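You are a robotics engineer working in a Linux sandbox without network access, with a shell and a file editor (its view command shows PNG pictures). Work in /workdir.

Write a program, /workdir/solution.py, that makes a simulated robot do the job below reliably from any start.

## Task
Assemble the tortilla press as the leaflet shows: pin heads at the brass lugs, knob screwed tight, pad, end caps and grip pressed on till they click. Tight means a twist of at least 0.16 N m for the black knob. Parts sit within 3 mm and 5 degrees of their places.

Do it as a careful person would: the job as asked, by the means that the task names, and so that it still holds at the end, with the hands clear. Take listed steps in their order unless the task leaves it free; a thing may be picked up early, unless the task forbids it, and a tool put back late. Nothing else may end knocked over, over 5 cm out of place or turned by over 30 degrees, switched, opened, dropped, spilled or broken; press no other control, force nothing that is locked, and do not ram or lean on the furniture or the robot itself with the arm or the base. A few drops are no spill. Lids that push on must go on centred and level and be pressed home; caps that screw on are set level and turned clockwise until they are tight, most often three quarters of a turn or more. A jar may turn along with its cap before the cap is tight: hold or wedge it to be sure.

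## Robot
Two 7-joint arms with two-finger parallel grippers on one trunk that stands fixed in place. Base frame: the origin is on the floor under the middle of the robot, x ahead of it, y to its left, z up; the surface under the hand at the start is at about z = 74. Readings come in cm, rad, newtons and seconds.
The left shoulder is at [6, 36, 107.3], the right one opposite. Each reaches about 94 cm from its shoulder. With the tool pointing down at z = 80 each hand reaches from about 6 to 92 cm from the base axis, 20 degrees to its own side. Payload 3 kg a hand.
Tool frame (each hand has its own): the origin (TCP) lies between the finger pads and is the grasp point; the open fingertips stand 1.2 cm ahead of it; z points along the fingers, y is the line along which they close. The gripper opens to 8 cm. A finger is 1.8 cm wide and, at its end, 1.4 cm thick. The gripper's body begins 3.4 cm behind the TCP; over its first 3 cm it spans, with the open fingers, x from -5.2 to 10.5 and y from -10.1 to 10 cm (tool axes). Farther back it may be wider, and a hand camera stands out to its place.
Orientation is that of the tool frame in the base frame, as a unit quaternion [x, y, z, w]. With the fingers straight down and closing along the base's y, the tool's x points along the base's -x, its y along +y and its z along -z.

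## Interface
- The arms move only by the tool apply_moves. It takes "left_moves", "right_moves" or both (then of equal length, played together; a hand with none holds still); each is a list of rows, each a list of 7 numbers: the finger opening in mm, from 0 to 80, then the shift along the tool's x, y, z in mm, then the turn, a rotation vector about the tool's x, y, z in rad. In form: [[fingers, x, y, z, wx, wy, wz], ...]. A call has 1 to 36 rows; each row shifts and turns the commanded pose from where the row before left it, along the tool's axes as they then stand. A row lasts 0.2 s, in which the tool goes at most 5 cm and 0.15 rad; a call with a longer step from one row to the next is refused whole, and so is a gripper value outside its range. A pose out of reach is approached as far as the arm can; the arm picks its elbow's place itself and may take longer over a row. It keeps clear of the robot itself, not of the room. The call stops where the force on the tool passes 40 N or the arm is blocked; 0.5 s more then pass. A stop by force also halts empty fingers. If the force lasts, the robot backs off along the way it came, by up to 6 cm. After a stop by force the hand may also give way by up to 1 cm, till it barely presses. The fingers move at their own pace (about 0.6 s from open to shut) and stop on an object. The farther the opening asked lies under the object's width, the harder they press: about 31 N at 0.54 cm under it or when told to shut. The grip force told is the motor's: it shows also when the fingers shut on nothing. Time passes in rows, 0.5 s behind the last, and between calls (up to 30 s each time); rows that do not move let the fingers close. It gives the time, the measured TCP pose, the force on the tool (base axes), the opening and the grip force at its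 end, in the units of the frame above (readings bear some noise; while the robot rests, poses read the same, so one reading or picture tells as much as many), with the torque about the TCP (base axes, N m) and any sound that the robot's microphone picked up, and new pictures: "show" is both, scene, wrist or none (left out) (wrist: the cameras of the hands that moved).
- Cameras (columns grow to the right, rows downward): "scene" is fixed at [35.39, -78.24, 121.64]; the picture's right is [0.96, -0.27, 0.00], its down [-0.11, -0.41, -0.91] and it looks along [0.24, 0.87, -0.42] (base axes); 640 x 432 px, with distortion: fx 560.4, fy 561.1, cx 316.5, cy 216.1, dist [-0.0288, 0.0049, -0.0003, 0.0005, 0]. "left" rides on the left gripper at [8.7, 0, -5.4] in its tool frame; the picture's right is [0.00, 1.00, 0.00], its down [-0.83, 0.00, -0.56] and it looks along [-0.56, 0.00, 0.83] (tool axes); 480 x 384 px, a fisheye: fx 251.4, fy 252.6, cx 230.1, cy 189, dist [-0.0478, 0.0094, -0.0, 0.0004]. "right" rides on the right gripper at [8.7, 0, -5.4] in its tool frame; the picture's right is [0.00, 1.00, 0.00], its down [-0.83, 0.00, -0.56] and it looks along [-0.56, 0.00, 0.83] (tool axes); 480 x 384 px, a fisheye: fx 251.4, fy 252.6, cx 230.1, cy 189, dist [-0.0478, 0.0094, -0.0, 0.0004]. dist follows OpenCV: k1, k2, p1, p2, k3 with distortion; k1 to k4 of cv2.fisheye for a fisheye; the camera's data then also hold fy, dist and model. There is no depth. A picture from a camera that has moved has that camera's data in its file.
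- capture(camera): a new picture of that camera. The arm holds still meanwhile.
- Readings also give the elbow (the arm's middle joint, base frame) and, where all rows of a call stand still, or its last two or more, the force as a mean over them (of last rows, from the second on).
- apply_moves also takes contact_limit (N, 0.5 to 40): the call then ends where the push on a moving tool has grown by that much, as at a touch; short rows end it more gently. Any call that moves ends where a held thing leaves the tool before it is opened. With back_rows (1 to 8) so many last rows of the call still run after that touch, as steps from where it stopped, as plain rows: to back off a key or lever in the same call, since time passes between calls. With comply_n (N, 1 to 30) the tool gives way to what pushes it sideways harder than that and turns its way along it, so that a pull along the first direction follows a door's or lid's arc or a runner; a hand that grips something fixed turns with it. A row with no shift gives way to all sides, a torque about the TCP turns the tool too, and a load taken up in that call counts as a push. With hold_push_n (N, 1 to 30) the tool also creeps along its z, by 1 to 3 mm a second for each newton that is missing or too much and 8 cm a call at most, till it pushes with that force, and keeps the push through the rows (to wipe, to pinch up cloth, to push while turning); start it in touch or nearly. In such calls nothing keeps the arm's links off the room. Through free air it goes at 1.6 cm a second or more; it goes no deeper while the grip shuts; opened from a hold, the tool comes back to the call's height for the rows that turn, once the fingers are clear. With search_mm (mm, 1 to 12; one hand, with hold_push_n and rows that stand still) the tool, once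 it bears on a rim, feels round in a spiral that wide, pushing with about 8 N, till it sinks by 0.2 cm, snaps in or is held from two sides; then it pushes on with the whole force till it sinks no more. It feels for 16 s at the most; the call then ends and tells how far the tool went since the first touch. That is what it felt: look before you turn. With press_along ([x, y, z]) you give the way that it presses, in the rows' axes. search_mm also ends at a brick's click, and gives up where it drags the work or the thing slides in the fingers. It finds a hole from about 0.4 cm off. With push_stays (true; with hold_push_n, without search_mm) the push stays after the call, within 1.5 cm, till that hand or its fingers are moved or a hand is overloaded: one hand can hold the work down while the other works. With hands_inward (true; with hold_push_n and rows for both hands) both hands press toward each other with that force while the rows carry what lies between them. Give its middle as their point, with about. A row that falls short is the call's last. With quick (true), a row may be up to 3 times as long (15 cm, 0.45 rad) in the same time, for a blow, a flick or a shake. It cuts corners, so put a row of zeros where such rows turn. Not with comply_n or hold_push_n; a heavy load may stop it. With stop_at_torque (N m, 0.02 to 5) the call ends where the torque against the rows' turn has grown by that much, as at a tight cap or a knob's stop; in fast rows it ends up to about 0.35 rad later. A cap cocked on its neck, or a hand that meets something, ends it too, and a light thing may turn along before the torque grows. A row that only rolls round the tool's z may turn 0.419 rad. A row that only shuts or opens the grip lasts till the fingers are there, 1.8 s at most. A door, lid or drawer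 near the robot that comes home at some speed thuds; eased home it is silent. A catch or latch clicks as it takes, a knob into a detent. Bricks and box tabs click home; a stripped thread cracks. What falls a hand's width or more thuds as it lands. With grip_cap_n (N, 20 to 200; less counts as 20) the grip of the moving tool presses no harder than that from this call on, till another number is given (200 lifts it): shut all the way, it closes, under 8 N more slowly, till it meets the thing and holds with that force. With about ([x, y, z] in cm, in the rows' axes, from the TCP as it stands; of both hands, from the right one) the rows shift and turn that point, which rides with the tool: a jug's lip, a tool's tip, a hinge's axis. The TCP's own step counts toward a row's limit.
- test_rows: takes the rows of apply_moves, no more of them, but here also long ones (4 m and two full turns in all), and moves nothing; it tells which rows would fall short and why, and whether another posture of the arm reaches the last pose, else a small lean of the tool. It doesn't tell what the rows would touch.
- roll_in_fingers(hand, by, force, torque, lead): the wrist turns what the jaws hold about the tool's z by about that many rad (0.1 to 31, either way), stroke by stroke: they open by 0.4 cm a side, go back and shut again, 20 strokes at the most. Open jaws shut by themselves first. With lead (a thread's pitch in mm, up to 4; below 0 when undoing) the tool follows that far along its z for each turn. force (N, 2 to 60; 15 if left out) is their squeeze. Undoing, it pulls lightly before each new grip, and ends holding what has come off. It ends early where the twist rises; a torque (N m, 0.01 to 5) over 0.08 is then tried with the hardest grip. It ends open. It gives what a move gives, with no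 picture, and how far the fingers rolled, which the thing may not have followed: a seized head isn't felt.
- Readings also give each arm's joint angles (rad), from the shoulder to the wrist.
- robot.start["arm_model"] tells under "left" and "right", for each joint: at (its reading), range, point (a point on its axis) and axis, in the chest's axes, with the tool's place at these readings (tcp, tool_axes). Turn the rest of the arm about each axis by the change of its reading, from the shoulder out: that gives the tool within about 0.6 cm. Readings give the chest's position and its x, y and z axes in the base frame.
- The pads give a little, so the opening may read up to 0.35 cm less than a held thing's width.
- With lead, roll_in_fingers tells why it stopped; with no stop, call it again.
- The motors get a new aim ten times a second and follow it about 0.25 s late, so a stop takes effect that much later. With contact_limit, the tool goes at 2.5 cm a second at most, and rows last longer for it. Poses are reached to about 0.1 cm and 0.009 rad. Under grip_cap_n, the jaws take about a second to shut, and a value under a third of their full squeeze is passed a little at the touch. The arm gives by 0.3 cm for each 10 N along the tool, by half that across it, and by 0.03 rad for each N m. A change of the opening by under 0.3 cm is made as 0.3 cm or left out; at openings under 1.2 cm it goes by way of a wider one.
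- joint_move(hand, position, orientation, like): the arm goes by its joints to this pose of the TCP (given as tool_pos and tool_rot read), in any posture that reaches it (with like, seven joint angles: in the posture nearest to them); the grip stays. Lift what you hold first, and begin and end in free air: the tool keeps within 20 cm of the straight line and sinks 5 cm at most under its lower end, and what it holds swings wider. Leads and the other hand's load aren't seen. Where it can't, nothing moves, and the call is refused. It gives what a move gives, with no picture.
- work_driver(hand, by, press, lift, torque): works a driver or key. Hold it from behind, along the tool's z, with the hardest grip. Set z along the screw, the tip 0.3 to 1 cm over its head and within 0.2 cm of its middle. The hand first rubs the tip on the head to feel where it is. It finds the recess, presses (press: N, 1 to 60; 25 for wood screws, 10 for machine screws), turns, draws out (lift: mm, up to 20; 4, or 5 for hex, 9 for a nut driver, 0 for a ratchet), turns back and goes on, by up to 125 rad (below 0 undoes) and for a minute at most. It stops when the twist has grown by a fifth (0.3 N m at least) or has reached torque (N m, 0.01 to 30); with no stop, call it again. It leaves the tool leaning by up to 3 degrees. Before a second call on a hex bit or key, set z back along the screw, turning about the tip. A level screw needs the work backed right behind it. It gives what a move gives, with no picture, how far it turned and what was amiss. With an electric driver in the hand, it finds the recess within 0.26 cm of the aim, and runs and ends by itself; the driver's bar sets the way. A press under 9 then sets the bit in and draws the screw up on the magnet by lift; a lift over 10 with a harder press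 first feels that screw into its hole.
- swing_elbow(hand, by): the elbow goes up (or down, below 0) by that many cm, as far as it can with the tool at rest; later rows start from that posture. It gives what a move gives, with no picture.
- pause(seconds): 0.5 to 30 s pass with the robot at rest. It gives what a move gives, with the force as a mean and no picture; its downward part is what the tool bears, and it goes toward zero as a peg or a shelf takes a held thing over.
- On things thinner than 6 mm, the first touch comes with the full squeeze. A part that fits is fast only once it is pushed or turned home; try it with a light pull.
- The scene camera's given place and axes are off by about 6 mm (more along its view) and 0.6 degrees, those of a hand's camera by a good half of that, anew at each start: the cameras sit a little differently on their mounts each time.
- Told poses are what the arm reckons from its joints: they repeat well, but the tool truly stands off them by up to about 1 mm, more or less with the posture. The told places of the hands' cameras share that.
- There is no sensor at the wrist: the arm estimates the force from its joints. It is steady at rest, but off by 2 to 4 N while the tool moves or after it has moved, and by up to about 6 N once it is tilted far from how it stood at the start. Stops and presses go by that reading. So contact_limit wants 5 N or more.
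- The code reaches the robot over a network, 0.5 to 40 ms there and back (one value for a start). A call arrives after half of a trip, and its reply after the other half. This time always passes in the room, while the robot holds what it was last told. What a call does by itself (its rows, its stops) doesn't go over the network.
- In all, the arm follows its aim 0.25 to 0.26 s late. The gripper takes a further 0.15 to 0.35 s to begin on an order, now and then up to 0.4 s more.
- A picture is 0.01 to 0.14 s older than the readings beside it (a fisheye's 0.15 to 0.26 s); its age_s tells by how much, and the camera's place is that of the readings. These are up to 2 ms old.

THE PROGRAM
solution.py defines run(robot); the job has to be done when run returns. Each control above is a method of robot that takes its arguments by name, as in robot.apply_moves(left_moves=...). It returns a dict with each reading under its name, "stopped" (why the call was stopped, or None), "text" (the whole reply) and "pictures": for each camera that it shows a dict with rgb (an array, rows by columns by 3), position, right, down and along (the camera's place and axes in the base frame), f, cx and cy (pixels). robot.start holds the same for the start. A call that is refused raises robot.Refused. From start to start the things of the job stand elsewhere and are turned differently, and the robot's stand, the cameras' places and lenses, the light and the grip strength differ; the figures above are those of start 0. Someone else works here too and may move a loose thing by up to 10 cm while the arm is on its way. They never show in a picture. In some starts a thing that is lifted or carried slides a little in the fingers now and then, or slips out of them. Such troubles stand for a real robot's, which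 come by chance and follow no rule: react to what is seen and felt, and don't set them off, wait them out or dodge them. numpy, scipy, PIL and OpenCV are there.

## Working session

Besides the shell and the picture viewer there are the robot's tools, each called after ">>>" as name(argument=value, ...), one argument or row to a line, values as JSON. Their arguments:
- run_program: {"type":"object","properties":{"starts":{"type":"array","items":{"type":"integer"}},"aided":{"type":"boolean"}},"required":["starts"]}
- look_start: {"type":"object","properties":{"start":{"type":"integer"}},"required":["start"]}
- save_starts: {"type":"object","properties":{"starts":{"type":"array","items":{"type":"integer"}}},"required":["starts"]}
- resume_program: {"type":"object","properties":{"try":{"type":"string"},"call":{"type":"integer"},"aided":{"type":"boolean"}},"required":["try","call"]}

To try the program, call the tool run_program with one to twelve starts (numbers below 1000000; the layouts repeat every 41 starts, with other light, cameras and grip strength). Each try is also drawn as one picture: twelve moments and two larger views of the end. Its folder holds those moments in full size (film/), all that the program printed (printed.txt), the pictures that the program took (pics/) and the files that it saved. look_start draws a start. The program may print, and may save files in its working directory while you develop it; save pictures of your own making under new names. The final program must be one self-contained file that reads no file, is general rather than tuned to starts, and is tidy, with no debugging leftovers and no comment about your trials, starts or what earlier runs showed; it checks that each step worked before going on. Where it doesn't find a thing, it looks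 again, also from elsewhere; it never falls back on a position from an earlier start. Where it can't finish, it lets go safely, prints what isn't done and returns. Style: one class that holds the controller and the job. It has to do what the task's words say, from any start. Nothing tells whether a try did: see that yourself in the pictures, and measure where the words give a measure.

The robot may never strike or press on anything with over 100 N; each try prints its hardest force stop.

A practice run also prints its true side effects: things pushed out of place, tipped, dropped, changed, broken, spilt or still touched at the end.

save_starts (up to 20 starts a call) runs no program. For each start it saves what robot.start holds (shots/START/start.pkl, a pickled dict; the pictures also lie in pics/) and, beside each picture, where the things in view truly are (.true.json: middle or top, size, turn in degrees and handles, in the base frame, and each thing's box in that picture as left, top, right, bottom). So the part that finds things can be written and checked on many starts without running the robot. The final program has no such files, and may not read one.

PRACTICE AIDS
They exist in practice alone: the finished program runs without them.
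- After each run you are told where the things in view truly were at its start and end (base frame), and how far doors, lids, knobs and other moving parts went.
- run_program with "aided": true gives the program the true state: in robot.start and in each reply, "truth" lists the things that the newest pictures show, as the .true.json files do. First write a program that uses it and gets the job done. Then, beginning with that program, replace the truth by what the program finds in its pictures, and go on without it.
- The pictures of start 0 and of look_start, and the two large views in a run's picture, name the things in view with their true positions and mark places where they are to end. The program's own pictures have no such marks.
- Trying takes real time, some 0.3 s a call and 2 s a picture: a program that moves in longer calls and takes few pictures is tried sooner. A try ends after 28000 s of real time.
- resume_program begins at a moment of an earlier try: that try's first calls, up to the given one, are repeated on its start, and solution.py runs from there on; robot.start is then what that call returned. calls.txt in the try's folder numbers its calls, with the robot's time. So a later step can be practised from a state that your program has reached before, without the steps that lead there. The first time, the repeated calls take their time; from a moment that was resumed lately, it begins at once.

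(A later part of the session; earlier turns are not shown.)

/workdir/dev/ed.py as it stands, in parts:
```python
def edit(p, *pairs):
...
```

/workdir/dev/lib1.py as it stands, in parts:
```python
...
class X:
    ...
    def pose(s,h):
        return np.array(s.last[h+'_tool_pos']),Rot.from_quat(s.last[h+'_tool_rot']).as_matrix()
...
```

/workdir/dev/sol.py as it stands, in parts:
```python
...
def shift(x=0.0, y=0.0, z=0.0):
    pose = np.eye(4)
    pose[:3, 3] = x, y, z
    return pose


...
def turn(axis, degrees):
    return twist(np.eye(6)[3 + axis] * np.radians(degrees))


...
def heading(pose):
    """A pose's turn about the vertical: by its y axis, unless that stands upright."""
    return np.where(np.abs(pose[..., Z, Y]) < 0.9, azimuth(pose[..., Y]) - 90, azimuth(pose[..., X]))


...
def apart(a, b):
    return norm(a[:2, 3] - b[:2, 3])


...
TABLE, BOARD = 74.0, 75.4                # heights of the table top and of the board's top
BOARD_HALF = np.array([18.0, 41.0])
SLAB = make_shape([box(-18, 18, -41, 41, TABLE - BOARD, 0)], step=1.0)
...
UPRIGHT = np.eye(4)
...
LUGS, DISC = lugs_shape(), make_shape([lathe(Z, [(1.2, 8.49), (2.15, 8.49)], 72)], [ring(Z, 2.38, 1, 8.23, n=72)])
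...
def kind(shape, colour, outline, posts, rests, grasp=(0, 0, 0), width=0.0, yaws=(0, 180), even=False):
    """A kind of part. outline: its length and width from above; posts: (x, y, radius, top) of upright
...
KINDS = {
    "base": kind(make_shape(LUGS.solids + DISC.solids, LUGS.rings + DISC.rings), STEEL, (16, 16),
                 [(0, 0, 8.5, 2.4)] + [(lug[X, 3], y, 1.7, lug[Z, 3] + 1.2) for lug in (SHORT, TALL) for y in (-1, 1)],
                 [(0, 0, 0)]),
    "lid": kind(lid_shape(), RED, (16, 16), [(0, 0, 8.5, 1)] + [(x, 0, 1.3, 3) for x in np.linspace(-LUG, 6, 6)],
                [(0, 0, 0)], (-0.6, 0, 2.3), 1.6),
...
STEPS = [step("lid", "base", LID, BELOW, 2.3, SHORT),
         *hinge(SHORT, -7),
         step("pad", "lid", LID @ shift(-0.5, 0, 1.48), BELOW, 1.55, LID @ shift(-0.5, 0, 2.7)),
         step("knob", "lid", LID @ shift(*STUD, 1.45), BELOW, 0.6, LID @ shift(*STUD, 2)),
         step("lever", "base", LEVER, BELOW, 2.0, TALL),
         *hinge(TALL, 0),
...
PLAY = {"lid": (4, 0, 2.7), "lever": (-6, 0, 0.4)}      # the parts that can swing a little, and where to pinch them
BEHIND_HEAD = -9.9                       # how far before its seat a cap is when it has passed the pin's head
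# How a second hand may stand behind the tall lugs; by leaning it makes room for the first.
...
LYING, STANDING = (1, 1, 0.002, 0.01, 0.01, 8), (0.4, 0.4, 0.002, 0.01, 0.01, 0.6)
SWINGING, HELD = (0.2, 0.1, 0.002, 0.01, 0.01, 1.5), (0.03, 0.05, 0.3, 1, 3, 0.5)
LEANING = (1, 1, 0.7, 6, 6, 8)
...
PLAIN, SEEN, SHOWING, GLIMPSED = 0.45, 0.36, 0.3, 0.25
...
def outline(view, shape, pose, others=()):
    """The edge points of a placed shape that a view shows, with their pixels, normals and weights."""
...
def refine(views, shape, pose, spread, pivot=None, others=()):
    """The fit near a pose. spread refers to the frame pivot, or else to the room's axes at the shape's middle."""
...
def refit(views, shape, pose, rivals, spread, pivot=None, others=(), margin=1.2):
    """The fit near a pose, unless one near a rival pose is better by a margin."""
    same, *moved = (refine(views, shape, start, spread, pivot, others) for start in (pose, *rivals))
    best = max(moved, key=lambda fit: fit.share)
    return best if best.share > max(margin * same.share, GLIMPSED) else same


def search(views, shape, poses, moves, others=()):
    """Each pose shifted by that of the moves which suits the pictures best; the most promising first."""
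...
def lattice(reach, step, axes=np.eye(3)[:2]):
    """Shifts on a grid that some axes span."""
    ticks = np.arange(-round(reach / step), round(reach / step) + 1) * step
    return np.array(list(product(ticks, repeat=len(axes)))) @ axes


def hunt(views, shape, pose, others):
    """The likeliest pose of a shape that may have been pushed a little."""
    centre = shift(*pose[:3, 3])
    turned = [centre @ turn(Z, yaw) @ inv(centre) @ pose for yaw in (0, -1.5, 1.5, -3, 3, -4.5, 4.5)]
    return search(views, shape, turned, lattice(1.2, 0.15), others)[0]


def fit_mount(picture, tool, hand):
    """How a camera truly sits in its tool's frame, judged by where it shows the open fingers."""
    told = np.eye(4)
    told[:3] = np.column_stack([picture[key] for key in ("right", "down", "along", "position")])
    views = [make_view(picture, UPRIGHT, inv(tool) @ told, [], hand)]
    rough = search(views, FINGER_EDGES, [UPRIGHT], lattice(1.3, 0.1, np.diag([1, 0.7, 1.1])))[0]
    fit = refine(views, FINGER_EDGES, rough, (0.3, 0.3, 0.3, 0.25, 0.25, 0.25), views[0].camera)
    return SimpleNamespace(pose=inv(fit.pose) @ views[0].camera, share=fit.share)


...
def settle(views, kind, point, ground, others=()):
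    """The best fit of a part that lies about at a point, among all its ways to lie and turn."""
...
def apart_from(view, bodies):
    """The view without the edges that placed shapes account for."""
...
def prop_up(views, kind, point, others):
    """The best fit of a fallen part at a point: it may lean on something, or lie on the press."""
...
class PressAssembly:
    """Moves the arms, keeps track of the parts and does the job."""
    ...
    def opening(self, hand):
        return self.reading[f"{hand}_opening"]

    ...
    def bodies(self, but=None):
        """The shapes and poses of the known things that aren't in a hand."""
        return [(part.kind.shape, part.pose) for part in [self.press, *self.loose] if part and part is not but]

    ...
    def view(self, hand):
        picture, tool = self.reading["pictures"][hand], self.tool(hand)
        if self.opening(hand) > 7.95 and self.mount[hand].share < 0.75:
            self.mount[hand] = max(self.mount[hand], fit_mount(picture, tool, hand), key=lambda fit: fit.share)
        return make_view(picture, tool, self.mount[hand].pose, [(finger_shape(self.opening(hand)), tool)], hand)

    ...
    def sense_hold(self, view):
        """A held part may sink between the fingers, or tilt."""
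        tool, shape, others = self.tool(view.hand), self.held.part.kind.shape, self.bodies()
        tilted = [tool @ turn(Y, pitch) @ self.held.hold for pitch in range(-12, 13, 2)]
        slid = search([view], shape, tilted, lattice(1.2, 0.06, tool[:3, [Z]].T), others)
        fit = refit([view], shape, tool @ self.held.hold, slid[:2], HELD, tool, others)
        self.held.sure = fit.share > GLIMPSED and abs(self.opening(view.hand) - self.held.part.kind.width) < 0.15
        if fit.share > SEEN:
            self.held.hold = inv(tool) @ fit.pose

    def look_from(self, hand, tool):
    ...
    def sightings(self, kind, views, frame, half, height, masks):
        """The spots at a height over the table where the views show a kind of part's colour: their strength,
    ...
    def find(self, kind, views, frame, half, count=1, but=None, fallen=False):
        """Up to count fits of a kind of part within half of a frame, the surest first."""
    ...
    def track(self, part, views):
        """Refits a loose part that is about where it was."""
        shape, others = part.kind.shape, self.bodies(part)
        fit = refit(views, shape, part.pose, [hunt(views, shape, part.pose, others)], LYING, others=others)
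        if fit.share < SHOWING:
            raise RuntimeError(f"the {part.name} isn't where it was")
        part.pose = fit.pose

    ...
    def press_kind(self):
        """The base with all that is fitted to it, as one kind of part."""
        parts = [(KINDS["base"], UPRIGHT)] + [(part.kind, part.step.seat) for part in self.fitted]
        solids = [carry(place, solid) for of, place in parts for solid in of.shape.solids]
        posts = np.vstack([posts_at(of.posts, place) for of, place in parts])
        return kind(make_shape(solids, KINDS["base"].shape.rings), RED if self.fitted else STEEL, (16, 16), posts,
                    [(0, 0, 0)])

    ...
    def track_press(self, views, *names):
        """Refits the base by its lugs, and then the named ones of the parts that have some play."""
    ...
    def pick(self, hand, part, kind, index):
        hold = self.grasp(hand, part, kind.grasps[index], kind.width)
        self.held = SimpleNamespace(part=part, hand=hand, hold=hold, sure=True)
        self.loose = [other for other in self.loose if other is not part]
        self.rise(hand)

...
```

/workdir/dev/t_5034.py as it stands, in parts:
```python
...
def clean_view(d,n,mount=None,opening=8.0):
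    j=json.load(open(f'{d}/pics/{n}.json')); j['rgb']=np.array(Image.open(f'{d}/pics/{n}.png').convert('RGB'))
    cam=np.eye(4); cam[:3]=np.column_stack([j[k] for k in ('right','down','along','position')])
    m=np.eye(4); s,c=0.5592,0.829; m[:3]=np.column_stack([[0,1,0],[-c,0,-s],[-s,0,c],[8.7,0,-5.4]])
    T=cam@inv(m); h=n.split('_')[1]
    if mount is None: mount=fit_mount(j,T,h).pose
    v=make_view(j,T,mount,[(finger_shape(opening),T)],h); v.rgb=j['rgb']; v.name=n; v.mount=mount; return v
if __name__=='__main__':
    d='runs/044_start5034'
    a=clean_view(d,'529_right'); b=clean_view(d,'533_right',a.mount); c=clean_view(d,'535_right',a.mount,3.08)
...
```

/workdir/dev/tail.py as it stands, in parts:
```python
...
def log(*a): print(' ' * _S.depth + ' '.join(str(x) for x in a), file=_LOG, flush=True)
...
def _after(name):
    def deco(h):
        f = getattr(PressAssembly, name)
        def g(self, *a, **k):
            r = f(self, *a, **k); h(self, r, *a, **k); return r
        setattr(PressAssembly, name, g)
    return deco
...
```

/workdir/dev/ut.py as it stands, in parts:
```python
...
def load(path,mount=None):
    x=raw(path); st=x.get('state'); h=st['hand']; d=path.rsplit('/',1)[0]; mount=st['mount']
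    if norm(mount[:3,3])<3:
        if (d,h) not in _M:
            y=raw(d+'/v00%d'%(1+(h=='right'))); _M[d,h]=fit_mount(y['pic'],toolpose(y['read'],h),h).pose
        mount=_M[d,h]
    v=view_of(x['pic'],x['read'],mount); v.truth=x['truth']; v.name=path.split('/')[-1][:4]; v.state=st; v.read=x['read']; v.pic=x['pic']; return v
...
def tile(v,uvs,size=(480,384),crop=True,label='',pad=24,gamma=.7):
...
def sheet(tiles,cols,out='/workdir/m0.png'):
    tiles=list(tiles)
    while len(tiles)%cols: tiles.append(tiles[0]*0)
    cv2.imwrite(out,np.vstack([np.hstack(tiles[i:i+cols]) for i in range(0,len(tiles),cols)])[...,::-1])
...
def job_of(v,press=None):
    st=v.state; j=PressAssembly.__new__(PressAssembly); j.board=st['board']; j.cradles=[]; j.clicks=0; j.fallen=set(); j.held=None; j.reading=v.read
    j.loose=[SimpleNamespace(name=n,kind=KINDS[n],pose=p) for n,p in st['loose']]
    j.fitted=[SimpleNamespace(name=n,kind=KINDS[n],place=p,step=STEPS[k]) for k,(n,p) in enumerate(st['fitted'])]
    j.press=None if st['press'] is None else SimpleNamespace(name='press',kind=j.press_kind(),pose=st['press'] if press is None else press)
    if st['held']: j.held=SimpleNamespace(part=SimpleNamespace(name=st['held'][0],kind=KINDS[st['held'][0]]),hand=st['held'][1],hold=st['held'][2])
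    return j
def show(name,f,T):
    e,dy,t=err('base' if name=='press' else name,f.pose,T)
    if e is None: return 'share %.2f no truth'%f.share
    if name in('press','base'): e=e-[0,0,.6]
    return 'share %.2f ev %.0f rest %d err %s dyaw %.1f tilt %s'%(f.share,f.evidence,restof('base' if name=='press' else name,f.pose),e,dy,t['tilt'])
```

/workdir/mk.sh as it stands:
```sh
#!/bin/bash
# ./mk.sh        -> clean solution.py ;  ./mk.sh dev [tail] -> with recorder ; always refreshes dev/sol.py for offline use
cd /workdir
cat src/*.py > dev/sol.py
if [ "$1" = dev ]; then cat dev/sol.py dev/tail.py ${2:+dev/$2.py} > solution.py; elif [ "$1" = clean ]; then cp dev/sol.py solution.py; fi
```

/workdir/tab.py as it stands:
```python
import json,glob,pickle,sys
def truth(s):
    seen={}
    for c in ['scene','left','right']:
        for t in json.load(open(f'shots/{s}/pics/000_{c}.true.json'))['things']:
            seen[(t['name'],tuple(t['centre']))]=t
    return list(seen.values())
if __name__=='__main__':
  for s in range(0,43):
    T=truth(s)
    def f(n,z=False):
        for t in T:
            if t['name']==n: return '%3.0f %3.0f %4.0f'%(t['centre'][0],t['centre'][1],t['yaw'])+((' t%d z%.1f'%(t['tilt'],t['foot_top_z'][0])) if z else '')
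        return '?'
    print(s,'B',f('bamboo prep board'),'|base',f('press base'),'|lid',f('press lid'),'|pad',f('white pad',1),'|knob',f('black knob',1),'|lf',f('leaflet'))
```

```bash
cd /workdir && cat dev/ed.py && cat dev/t_find.py | head -50 && cat > dev/t_onpad.py <<'E'
from ut import *
from t_5034 import clean_view
import sol
d='runs/044_start5034'
def job_for():
    j=PressAssembly.__new__(PressAssembly)
    j.board=shift(50.5,-3,BOARD); j.held=None; j.cradles=[]; j.fallen={'lever'}
    j.fitted=[SimpleNamespace(name=s.name,kind=s.kind,step=s,place=s.seat,fast=True) for s in STEPS[:5]]
    j.press=SimpleNamespace(name='press',kind=j.press_kind(),pose=shift(52.4,1.3,BOARD)@turn(Z,237))
    j.loose=[]
    return j
j=job_for()
L=clean_view(d,'570_left'); R=clean_view(d,'559_right'); M={'left':L.mount,'right':R.mount}
def vs(*ns): return [clean_view(d,n,M[n.split('_')[1]]) for n in ns]
j.track_press(vs('559_right','563_right')); print(j.press.pose[:3,3],heading(j.press.pose))
ts=[]
for names,frame,half in ((('576_left','580_left'),j.press.pose,(14,14)),(('559_right','563_right'),j.press.pose,(14,14)),(('585_left','589_left','596_right','603_left','607_left','615_right'),j.board,BOARD_HALF+10)):
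    views=vs(*names); t=time.time()
    fits=j.find(KINDS['lever'],views,frame,half,fallen=True)
    print(names,[(round(f.share,2),round(f.ends,2),f.pose[:3,3],round(heading(f.pose)),f.pose[2,:3]) for f in fits],'%.1f s'%(time.time()-t))
    if fits: ts+=[tile(v,outline(v,KINDS['lever'].shape,fits[0].pose).pixels,crop=False) for v in (views[0],views[len(views)//2])]
if ts: sheet(ts,3)
E
./py dev/t_onpad.py
```

```text
def edit(p, *pairs):
    p='/workdir/src/'+{'a':'a_geometry','b':'b_seeing','c':'c_planning','d':'d_job'}[p]+'.py'
    s=open(p).read()
    for a,b in pairs:
        if isinstance(a,tuple):
            assert s.count(a[0])==1,(s.count(a[0]),a[0])
            i=s.index(a[0]); j=s.index(a[1],i); s=s[:i]+b+s[j:]
        else:
            assert s.count(a)==1,(s.count(a),a); s=s.replace(a,b)
    open(p,'w').write(s)
# regression of find() on recorded close looks: t_find.py names [glob]
from ut import *
import re
from multiprocessing import Pool
names=sys.argv[1].split(',')
def one(a):
    d,name,n,old=a
    vs=V(d,n-1,n); j=job_of(vs[1]); P=[p for p in j.loose if p.name==name]
    tool=vs[1].tool; part=min(P,key=lambda p:apart(p.pose,tool)) if P else None
    if not part: return None
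    mid=shift(*carry(part.pose,part.kind.shape.centre)-part.pose[:3,3])@part.pose
    f=j.find(part.kind,vs,mid,(14,14),but=part)
    if not f: return '%s %s v%d none (old %s)'%(d,name,n,old)
    e,dy,t=err(name,f[0].pose,vs[1].truth)
    if e is None: return None
    bad=norm(e[:2])>.3 or abs(e[2])>.09
    return ('%s %s v%d %s (old %s)'%(d,name,n,show(name,f[0],vs[1].truth),old)) if bad else 'ok'
A=[]
for d in sorted(glob.glob('/workdir/runs/'+(sys.argv[2] if len(sys.argv)>2 else '03[235]*'))):
    L=open(d+'/log.txt').read().split('\n')
    for i,l in enumerate(L):
        m=re.match(r'\s*find (\w+) v(\d+)(?: \| share (\S+))?',l)
        if m and m.group(1) in names and any('> locate' in x for x in L[max(0,i-4):i]) and int(m.group(2))>5 and 'survey' not in L[i-1]: A.append((d.split('/')[-1],m.group(1),int(m.group(2)),m.group(3)))
with Pool(os.cpu_count()) as p: R=p.map(one,A)
print(sum(r=='ok' for r in R),'ok of',len(R)); print('\n'.join(r for r in R if r and r!='ok'))
[52.49  1.51 75.4 ] -123.00106852796773
('576_left', '580_left') [] 7.6 s
('559_right', '563_right') [] 8.2 s
('585_left', '589_left', '596_right', '603_left', '607_left', '615_right') [] 12.9 s
```

```bash
cd /workdir && ./py - <<'E'
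from ed import edit
edit('d',
('''        """A held part may sink between the fingers, or tilt."""
        tool, shape, others = self.tool(view.hand), self.held.part.kind.shape, self.bodies()
        tilted = [tool @ turn(Y, pitch) @ self.held.hold for pitch in range(-12, 13, 2)]
        slid = search([view], shape, tilted, lattice(1.2, 0.06, tool[:3, [Z]].T), others)
        fit = refit([view], shape, tool @ self.held.hold, slid[:2], HELD, tool, others)
        self.held.sure = fit.share > GLIMPSED and abs(self.opening(view.hand) - self.held.part.kind.width) < 0.15
        if fit.share > SEEN:
            self.held.hold = inv(tool) @ fit.pose
''','''        """A held part may sink between the fingers, or tilt; the lever may also sit off along its length."""
        held, tool, shape, others = self.held, self.tool(view.hand), self.held.part.kind.shape, self.bodies()
        tilted = [tool @ turn(Y, pitch) @ held.hold for pitch in range(-12, 13, 2)]
        sunk = search([view], shape, tilted, lattice(1.2, 0.06, tool[:3, [Z]].T), others)
        fit = refit([view], shape, tool @ held.hold, sunk[:2], HELD, tool, others)
        if held.part.name == "lever":
            drawn = [pose @ shift(x) for pose in (fit.pose, tool @ held.hold) for x in range(-10, 11)]
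            drawn = search([view], shape, drawn, lattice(0.6, 0.1, fit.pose[:3, [X]].T), others)
            fit = refit([view], shape, fit.pose, drawn[:2], HELD, tool, others, margin=1.3)
        if fit.share > SEEN:
            held.hold = inv(tool) @ fit.pose
        held.sure = (fit.share > GLIMPSED and abs(self.opening(view.hand) - held.part.kind.width) < 0.15
                     and abs(held.hold - held.taken)[X, 3] < 2.5)
'''),
('hold=hold, sure=True)','hold=hold, taken=hold, sure=True)'))
E
./mk.sh lib; cat >> dev/t_onpad.py <<'E'
K=KINDS['lever']
masks=[(LUGS,j.press.pose)]+[(p.kind.shape,j.press.pose@p.place) for p in j.fitted[1:]]
for names,frame,half in ((('576_left','580_left'),j.press.pose,(14,14)),(('559_right','563_right'),j.press.pose,(14,14)),(('585_left','589_left','596_right','603_left','607_left','615_right'),j.board,BOARD_HALF+10)):
    views=vs(*names)
    for h in (3,5.3):
      for m in (masks,[]):
        print(names[0],h,len(m),[(round(float(s),2),p) for s,p,_ in islice(j.sightings(K,views,frame,half,BOARD+h,m),3)])
E
./py dev/t_onpad.py
```

```text
[52.49  1.51 75.4 ] -123.00106852796773
('576_left', '580_left') [] 7.9 s
('559_right', '563_right') [] 8.1 s
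('585_left', '589_left', '596_right', '603_left', '607_left', '615_right') [] 12.5 s
576_left 3 5 [(1.28, array([56.39,  7.62, 79.2 ])), (0.44, array([43.33, -5.9 , 79.2 ]))]
576_left 3 0 [(1.3, array([56.39,  7.62, 79.2 ])), (0.84, array([35.02, -0.5 , 79.2 ])), (0.68, array([ 54.29, -14.63,  79.2 ]))]
576_left 5.3 5 [(1.3, array([56.15,  7.24, 81.5 ])), (0.9, array([50.89, -1.69, 81.5 ]))]
576_left 5.3 0 [(1.3, array([56.53,  6.99, 81.5 ])), (0.58, array([36.  ,  1.01, 81.5 ])), (0.45, array([68.13,  7.51, 81.5 ]))]
559_right 3 5 [(0.66, array([56.35, 10.86, 79.2 ])), (0.62, array([34.18, -2.64, 79.2 ])), (0.48, array([48.74,  0.78, 79.2 ]))]
559_right 3 0 [(0.66, array([56.96, 12.62, 79.2 ])), (0.63, array([51.81,  4.69, 79.2 ])), (0.62, array([34.18, -2.64, 79.2 ]))]
559_right 5.3 5 [(0.89, array([35.16, -1.13, 81.5 ])), (0.84, array([57.13,  8.75, 81.5 ])), (0.75, array([65.47,  0.11, 81.5 ]))]
559_right 5.3 0 [(1.3, array([53.94,  3.84, 81.5 ])), (0.89, array([35.16, -1.13, 81.5 ])), (0.75, array([65.47,  0.11, 81.5 ]))]
585_left 3 5 [(0.77, array([57.6 ,  5.85, 79.2 ])), (0.68, array([53.55, -0.45, 79.2 ])), (0.59, array([67.95,  9.45, 79.2 ]))]
585_left 3 0 [(0.84, array([57.15,  5.85, 79.2 ])), (0.68, array([67.95,  8.1 , 79.2 ])), (0.5, array([54.45, 21.6 , 79.2 ]))]
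585_left 5.3 5 [(1.17, array([56.25,  6.3 , 81.5 ]))]
585_left 5.3 0 [(1.29, array([56.25,  6.3 , 81.5 ])), (0.57, array([67.05,  7.2 , 81.5 ]))]
```

```bash
cd /workdir && ./py - <<'E'
from ed import edit
edit('b',
('''    ways += [(UPRIGHT, BOARD + height) for height in (2.4, 3.4)]
''','''    ways += [(UPRIGHT, BOARD + height) for height in (2.4, 3.4, 5.3) if height < max(4, shape.radius)]
'''))
E
./mk.sh lib; sed -i '/^K=KINDS/,$d' dev/t_onpad.py; ./py dev/t_onpad.py; ./py -c "
from ut import *
print({k:round(v.shape.radius,1) for k,v in KINDS.items()})"
```

```text
[52.49  1.51 75.4 ] -123.00106852796773
('576_left', '580_left') [] 7.5 s
('559_right', '563_right') [] 8.1 s
{'base': np.float64(12.2), 'lid': np.float64(10.1), 'pin': np.float64(3.5), 'cap': np.float64(1.3), 'pad': np.float64(2.1), 'knob': np.float64(2.0), 'lever': np.float64(11.5), 'grip': np.float64(4.5)}Traceback (most recent call last):
  File "/workdir/dev/t_onpad.py", line 20, in <module>
    print(names,[(round(f.share,2),round(f.ends,2),f.pose[:3,3],round(heading(f.pose)),f.pose[2,:3]) for f in fits],'%.1f s'%(time.time()-t))
                                                                ~~~~~^^^^^^^^^^^^^^^^^
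TypeError: type numpy.ndarray doesn't define __round__ method
```

```bash
cd /workdir && sed -i 's/round(heading(f.pose))/np.round(heading(f.pose))/' dev/t_onpad.py && cat >> dev/t_onpad.py <<'E'
K=KINDS['lever']; others=j.bodies()
true=shift(56.0,6.9,81.5)@turn(Z,237)@turn(Y,-5)
for names in (('576_left','580_left'),('559_right','563_right')):
    raw_=vs(*names); views=[apart_from(v,[(SLAB,j.board),*others]) for v in raw_]
    for vv in (raw_,views):
        f=refine(vv,K.shape,refine(vv,K.shape,true,LEANING,others=others).pose,LEANING,others=others); print('true',f.share,f.ends,f.pose[:3,3],f.pose[2,:3])
    p=np.array([56.39,7.62,79.2]); r=settle(views[:1],K,p,BOARD+1.5,others); print('rough',r.share,r.pose[:3,3],heading(r.pose),r.pose[2,:3])
    f=prop_up(views,K,p,others); print('prop',f.share,f.ends,f.pose[:3,3],heading(f.pose),f.pose[2,:3])
E
./py dev/t_onpad.py
```

```text
[52.49  1.51 75.4 ] -123.00106852796773
('576_left', '580_left') [] 7.5 s
('559_right', '563_right') [] 8.2 s
('585_left', '589_left', '596_right', '603_left', '607_left', '615_right') [(np.float64(0.53), np.float64(0.27), array([56.05,  6.61, 81.7 ]), np.float64(-123.0), array([ 0.1 ,  0.99, -0.05]))] 13.0 s
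true 0.6070857841320467 0.5060246904411192 [55.99  6.7  81.79] [0.1  0.02 1.  ]
true 0.581232337393824 0.49987148968627226 [56.01  6.67 81.78] [0.1  0.03 0.99]
rough 0.3146579695716387 [58.91 10.65 77.7 ] -120.40336421054312 [-0.  1.  0.]
prop 0.0 0.0 [53.47  5.02 76.28] 59.59663566648234 [-0.    0.99  0.1 ]
true 0.5457189052208444 0.3061187443537524 [56.01  6.97 81.6 ] [0.1  0.01 1.  ]
true 0.5302505195142918 0.3112704293679228 [56.    6.98 81.6 ] [ 0.1  -0.01  1.  ]
rough 0.3584413253203184 [60.17  8.94 77.7 ] -118.45274421216527 [-0. -0.  1.]
prop 0.0 0.0 [55.09  4.37 76.8 ] -118.61077816628124 [ 0.07 -0.07  0.99]
```

```bash
cd /workdir && ./py - <<'E'
from ed import edit
edit('b',
('''    ways += [(UPRIGHT, BOARD + height) for height in (2.4, 3.4, 5.3) if height < max(4, shape.radius)]
''','''    ways += [(UPRIGHT, BOARD + height) for height in (2.4, 3.4)]
    if kind.outline[0] > 20:
        ways += [(turn(Y, tilt), BOARD + 5.6 - abs(tilt) / 7) for tilt in (-10, -5.5, 0, 5.5, 10)]
'''))
E
./mk.sh lib; ./py dev/t_onpad.py
```

```text
[52.49  1.51 75.4 ] -123.00106852796773
('576_left', '580_left') [] 7.7 s
('559_right', '563_right') [] 8.5 s
('585_left', '589_left', '596_right', '603_left', '607_left', '615_right') [(np.float64(0.54), np.float64(0.27), array([56.05,  6.61, 81.7 ]), np.float64(-123.0), array([ 0.1 ,  0.99, -0.05]))] 13.9 s
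true 0.6070857841320467 0.5060246904411192 [55.99  6.7  81.79] [0.1  0.02 1.  ]
true 0.581232337393824 0.49987148968627226 [56.01  6.67 81.78] [0.1  0.03 0.99]
rough 0.3146579695716387 [58.91 10.65 77.7 ] -120.40336421054312 [-0.  1.  0.]
prop 0.0 0.0 [53.47  5.02 76.28] 59.59663566648234 [-0.    0.99  0.1 ]
true 0.5457189052208444 0.3061187443537524 [56.01  6.97 81.6 ] [0.1  0.01 1.  ]
true 0.5302505195142918 0.3112704293679228 [56.    6.98 81.6 ] [ 0.1  -0.01  1.  ]
rough 0.3584413253203184 [60.17  8.94 77.7 ] -118.45274421216527 [-0. -0.  1.]
prop 0.30865134031827934 0.12659626028271734 [55.32  7.46 81.7 ] 52.28236943059315 [0.07 0.02 1.  ]
```

```bash
cd /workdir && ./py - <<'E'
from ed import edit
edit('b',
('''    if kind.outline[0] > 20:
        ways += [(turn(Y, tilt), BOARD + 5.6 - abs(tilt) / 7) for tilt in (-10, -5.5, 0, 5.5, 10)]
''',''),
('''    likely = search(views, shape, starts, lattice(1, 0.1) * (1.3 + 0.17 * shape.radius), others)
    fits = [refine(views, shape, pose, LEANING, others=others) for pose in likely[:8]]
''','''    likely = search(views, shape, starts, lattice(1, 0.1) * (1.3 + 0.17 * shape.radius), others)[:8]
    if kind.outline[0] > 20:
        high = settle(views, kind, point, BOARD + 5.6, others).pose
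        high = shift(*high[:3, 3]) @ turn(Z, heading(high))
        starts = [high @ turn(Z, flip) @ turn(Y, tilt) @ shift(x)
                  for flip, tilt, x in product((0, 180), range(-9, 10, 3), range(-4, 5, 2))]
        likely += search(views, shape, starts, lattice(1, 0.125, (high[:3, :3] * [1, 0.4, 0.6]).T), others)[:4]
    fits = [refine(views, shape, pose, LEANING, others=others) for pose in likely]
'''))
E
./mk.sh lib; ./py dev/t_onpad.py
```

```text
[52.49  1.51 75.4 ] -123.00106852796773
('576_left', '580_left') [(np.float64(0.58), np.float64(0.5), array([56.01,  6.67, 81.78]), np.float64(-122.0), array([0.1 , 0.03, 0.99]))] 14.0 s
('559_right', '563_right') [] 16.4 s
('585_left', '589_left', '596_right', '603_left', '607_left', '615_right') [(np.float64(0.55), np.float64(0.29), array([56.05,  6.61, 81.71]), np.float64(-122.0), array([0.1 , 0.05, 0.99]))] 27.6 s
true 0.6070857841320467 0.5060246904411192 [55.99  6.7  81.79] [0.1  0.02 1.  ]
true 0.581232337393824 0.49987148968627226 [56.01  6.67 81.78] [0.1  0.03 0.99]
rough 0.3146579695716387 [58.91 10.65 77.7 ] -120.40336421054312 [-0.  1.  0.]
prop 0.5822544104557057 0.4997658753986627 [56.01  6.67 81.78] -122.28471560036002 [0.1  0.04 0.99]
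true 0.5457189052208444 0.3061187443537524 [56.01  6.97 81.6 ] [0.1  0.01 1.  ]
true 0.5302505195142918 0.3112704293679228 [56.    6.98 81.6 ] [ 0.1  -0.01  1.  ]
rough 0.3584413253203184 [60.17  8.94 77.7 ] -118.45274421216527 [-0. -0.  1.]
prop 0.3977308389922377 0.28536209672633855 [55.55  7.3  80.8 ] -125.5157957653202 [ 0.02 -0.04  1.  ]
```

```bash
cd /workdir && cat > dev/t_trk.py <<'E'
from ut import *
import re
from multiprocessing import Pool
def job(a):
    d,name,n=a; v=load(d+'/'+n); j=job_of(v)
    P=[p for p in j.loose if p.name==name]
    if not P: return None
    part=min(P,key=lambda p:apart(p.pose,v.tool)); shape,others=part.kind.shape,j.bodies(part); out=[]
    for dx in (0,-6,-3,3,6):
        pose=part.pose@shift(dx)
        f=refit([v],shape,pose,[hunt([v],shape,pose,others)],LYING,others=others); out.append((f.share,f.ends))
    return name,d[-8:],n,np.array(out)
jobs=[]
for d in sorted(glob.glob('runs/04[1-3]_*')+glob.glob('runs/03[78]_*')):
    try: L=open(d+'/log.txt').read()
    except: continue
    jobs+=[(d,a,b) for a,b in re.findall(r"track (lever|grip|pin) \['(v\d+)'\]",L)]
with Pool(2) as p: R=[r for r in p.map(job,jobs) if r]
for name in ('lever','grip','pin'):
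    A=np.array([r[3] for r in R if r[0]==name]); print(name,len(A))
    print(' true share',np.sort(A[:,0,0])[:6],'ends',np.sort(A[:,0,1])[:8], [r[1:3] for r in sorted((r for r in R if r[0]==name),key=lambda r:r[3][0,1])[:3]])
    for k in range(1,5):
        ok=A[:,k,0]>0.3; print(' off',k,'share>.3: %d'%ok.sum(),'ends there',np.percentile(A[ok,k,1],[10,50,90,100]) if ok.any() else '')
E
timeout 560 ./py dev/t_trk.py
```

```text
lever 67
 true share [0.57 0.58 0.6  0.62 0.62 0.62] ends [0.34 0.38 0.4  0.4  0.41 0.41 0.42 0.42] [('_start12', 'v047'), ('_start12', 'v052'), ('_start12', 'v030')]
 off 1 share>.3: 66 ends there [0.   0.   0.24 0.28]
 off 2 share>.3: 67 ends there [0.   0.   0.13 0.18]
 off 3 share>.3: 67 ends there [0.09 0.32 0.35 0.4 ]
 off 4 share>.3: 58 ends there [0.03 0.09 0.15 0.2 ]
grip 58
 true share [0.59 0.64 0.68 0.72 0.74 0.75] ends [0.61 0.62 0.62 0.63 0.64 0.64 0.64 0.64] [('start842', 'v130'), ('_start31', 'v242'), ('_start21', 'v109')]
 off 1 share>.3: 32 ends there [0.02 0.06 0.12 0.16]
 off 2 share>.3: 58 ends there [0.02 0.04 0.09 0.13]
 off 3 share>.3: 58 ends there [0.08 0.2  0.21 0.22]
 off 4 share>.3: 49 ends there [0.11 0.14 0.18 0.22]
pin 75
 true share [0.4  0.41 0.43 0.44 0.45 0.45] ends [0.26 0.27 0.28 0.28 0.29 0.3  0.3  0.3 ] [('start419', 'v025'), ('_start34', 'v022'), ('_start34', 'v082')]
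 off 1 share>.3: 0 ends there 
 off 2 share>.3: 3 ends there [0.07 0.14 0.17 0.18]
 off 3 share>.3: 4 ends there [0.1  0.15 0.19 0.2 ]
 off 4 share>.3: 0 ends there 
```

```bash
cd /workdir && ./py - <<'E'
from ed import edit
edit('b',
('''def fit_mount(picture, tool, hand):''','''def lengthwise(views, shape, poses, others):
    """The two likeliest poses of a long part that may have been drawn along its length, which its sides don't show."""
    drawn = [pose @ shift(x) for pose in poses for x in range(-10, 11)]
    return search(views, shape, drawn, lattice(0.6, 0.1, poses[0][:3, [X]].T), others)[:2]


def fit_mount(picture, tool, hand):'''))
edit('d',
('''            drawn = [pose @ shift(x) for pose in (fit.pose, tool @ held.hold) for x in range(-10, 11)]
            drawn = search([view], shape, drawn, lattice(0.6, 0.1, fit.pose[:3, [X]].T), others)
            fit = refit([view], shape, fit.pose, drawn[:2], HELD, tool, others, margin=1.3)
''','''            drawn = lengthwise([view], shape, [fit.pose, tool @ held.hold], others)
            fit = refit([view], shape, fit.pose, drawn, HELD, tool, others, margin=1.3)
'''),
('''        if held.part.name == "lever":
''','''        if held.part.name in LONG:
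'''),
('''or tilt; the lever may also sit off along its length."""''','''or tilt; a long one may also sit off along its length."""'''),
('''        if fit.share < SHOWING:
            raise RuntimeError(f"the {part.name} isn't where it was")
''','''        drawn = lengthwise(views, shape, [fit.pose], others) if part.name in LONG else [fit.pose]
        moved = apart(fit.pose, refit(views, shape, fit.pose, drawn, LYING, others=others, margin=1.1).pose)
        if fit.share < SHOWING or moved > 1:
            raise RuntimeError(f"the {part.name} isn't where it was")
'''))
edit('a',('''BEHIND_HEAD = ''','''LONG = "lever", "grip"                   # the parts that look much the same when they are off along their length
BEHIND_HEAD = '''))
E
./mk.sh lib; cat > dev/t_trk2.py <<'E'
from ut import *
import re
from multiprocessing import Pool
def job(a):
    d,name,n=a; v=load(d+'/'+n); j=job_of(v)
    P=[p for p in j.loose if p.name==name]
    if not P: return None
    part=min(P,key=lambda p:apart(p.pose,v.tool)); shape,others=part.kind.shape,j.bodies(part); out=[]; p0=part.pose
    for dx in (0,-6,-3,-2,2,3,6):
        part.pose=p0@shift(dx)
        try: j.track(part,[v]); out.append(apart(part.pose,p0))
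        except RuntimeError: out.append(-1)
    return name,d[-8:],n,np.array(out)
def held(a):
    d,n=a; v=load(d+'/'+n); st=v.state
    if not st['held'] or st['held'][0] not in LONG: return None
    j=job_of(v); j.reading=v.read; out=[]; name,hand,hold=st['held']
    for dx in (0,-6,-3,3,6):
        h=hold@shift(dx); j.held=SimpleNamespace(part=SimpleNamespace(name=name,kind=KINDS[name]),hand=hand,hold=h,taken=h,sure=True)
        j.sense_hold(v); out.append(((inv(hold)@j.held.hold)[0,3],j.held.sure))
    return name,d[-8:],n,np.array(out),np.sign(hold[0,0])
jobs=[];hj=[]
for d in sorted(glob.glob('runs/04[1-3]_*')+glob.glob('runs/03[78]_*')):
    try: L=open(d+'/log.txt').read()
    except: continue
    jobs+=[(d,a,b) for a,b in re.findall(r"track (lever|grip) \['(v\d+)'\]",L)]
    for m in re.finditer(r'> (?:line_up (?:lever|grip)|pick \w+ (?:lever|grip))(.*?)> (?:lower|press_grip|locate|recover)',L,re.S):
        hj+=[(d,n) for n in re.findall(r'hold (v\d+)',m.group(1))]
with Pool(2) as p: R=[r for r in p.map(job,jobs) if r]; H=[r for r in p.map(held,sorted(set(hj))) if r]
for name in LONG:
    A=np.array([r[3] for r in R if r[0]==name]); print(name,len(A),'false alarms',[r[1:3] for r in R if r[0]==name and r[3][0]<0],'missed',(A[:,1:]>0.7).sum(0))
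    for side in (-1,1):
        S=[r for r in H if r[0]==name and r[4]==side]
        if not S: continue
        A=np.array([r[3] for r in S]); print(' held',side,len(A),'max dx',np.abs(A[:,0,0]).max().round(2),'unsure',[r[1:3] for r in S if not r[3][0,1]],'missed',((np.abs(A[:,1:,0])>0.7)&(A[:,1:,1]>0)).sum(0))
E
timeout 570 ./py dev/t_trk2.py
```

```text
lever 67 false alarms [] missed [1 2 3 0 0 0]
 held -1 53 max dx 0.06 unsure [] missed [51 52 12  1]
 held 1 22 max dx 0.08 unsure [] missed [ 0  0 13  1]
grip 58 false alarms [] missed [ 0  0  5 11  2  0]
 held -1 80 max dx 0.07 unsure [] missed [0 0 0 0]
 held 1 4 max dx 0.04 unsure [] missed [0 0 0 0]
```

```bash
cd /workdir && ./py - <<'E'
from ed import edit
edit('b',
(('def lengthwise(','def fit_mount('),'''def lengthwise(views, shape, fit, guess, spread, pivot=None, others=()):
    """The fit of a long part, or a clearly better one somewhere along it or along the guess that it came from.
    The sides look the same all the way, so the ends count extra."""
    drawn = [pose @ shift(x) for pose in (fit.pose, guess) for x in range(-10, 11)]
    likely = search(views, shape, drawn, lattice(0.6, 0.1, guess[:3, [X]].T), others)[:3]
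    fits = [fit] + [refine(views, shape, pose, spread, pivot, others) for pose in likely]
    return max(fits, key=lambda rival: rival.share + rival.ends / 2 + 0.13 * (rival is fit))


'''))
edit('d',
('''            drawn = lengthwise([view], shape, [fit.pose, tool @ held.hold], others)
            fit = refit([view], shape, fit.pose, drawn, HELD, tool, others, margin=1.3)
''','''            fit = lengthwise([view], shape, fit, tool @ held.hold, HELD, tool, others)
'''),
('''        drawn = lengthwise(views, shape, [fit.pose], others) if part.name in LONG else [fit.pose]
        moved = apart(fit.pose, refit(views, shape, fit.pose, drawn, LYING, others=others, margin=1.1).pose)
        if fit.share < SHOWING or moved > 1:
''','''        drawn = lengthwise(views, shape, fit, part.pose, LYING, others=others) if part.name in LONG else fit
        if fit.share < SHOWING or apart(fit.pose, drawn.pose) > 0.7:
'''))
E
./mk.sh lib; timeout 570 ./py dev/t_trk2.py
```

```text
lever 67 false alarms [] missed [0 0 1 0 0 0]
 held -1 53 max dx 0.2 unsure [] missed [ 8 31 13  1]
 held 1 22 max dx 0.07 unsure [] missed [0 0 1 0]
grip 58 false alarms [] missed [0 0 1 0 0 0]
 held -1 80 max dx 0.14 unsure [] missed [0 0 0 0]
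 held 1 4 max dx 0.02 unsure [] missed [0 0 0 0]
```

```bash
cd /workdir && cat > dev/x_off.py <<'E'

# dev test: the first hold of the lever and of the grip is off along the part
_X = SimpleNamespace(done=set(), blind=False, mode=None)
@_after('track')
def _(self, r, part, views):
    if _X.mode is None: _X.mode = int(abs(self.robot.start['left_tool_pos'][0]) * 100) % 4
    if part.name in LONG and part.name not in _X.done:
        _X.done.add(part.name)
        off = {'lever': (6.4, -4, 6.4, 4)[_X.mode], 'grip': (2.6, -2.8, -1.5, 1.5)[_X.mode]}[part.name]
        _X.blind = part.name == 'lever' and _X.mode >= 2
        part.pose = part.pose @ shift(off); log('TEST off', part.name, off, 'blind', _X.blind); print('TEST', part.name, off, _X.blind)
_lengthwise = lengthwise
def lengthwise(views, shape, fit, *a, **k): return fit if _X.blind else _lengthwise(views, shape, fit, *a, **k)
@_after('sense_hold')
def _(self, r, v):
    if _X.blind: self.held.sure = True
@_after('let_go')
def _(self, r, *a): _X.blind = False
TRIES = 16
E
./mk.sh dev x_off
```

```text
(no output)
```

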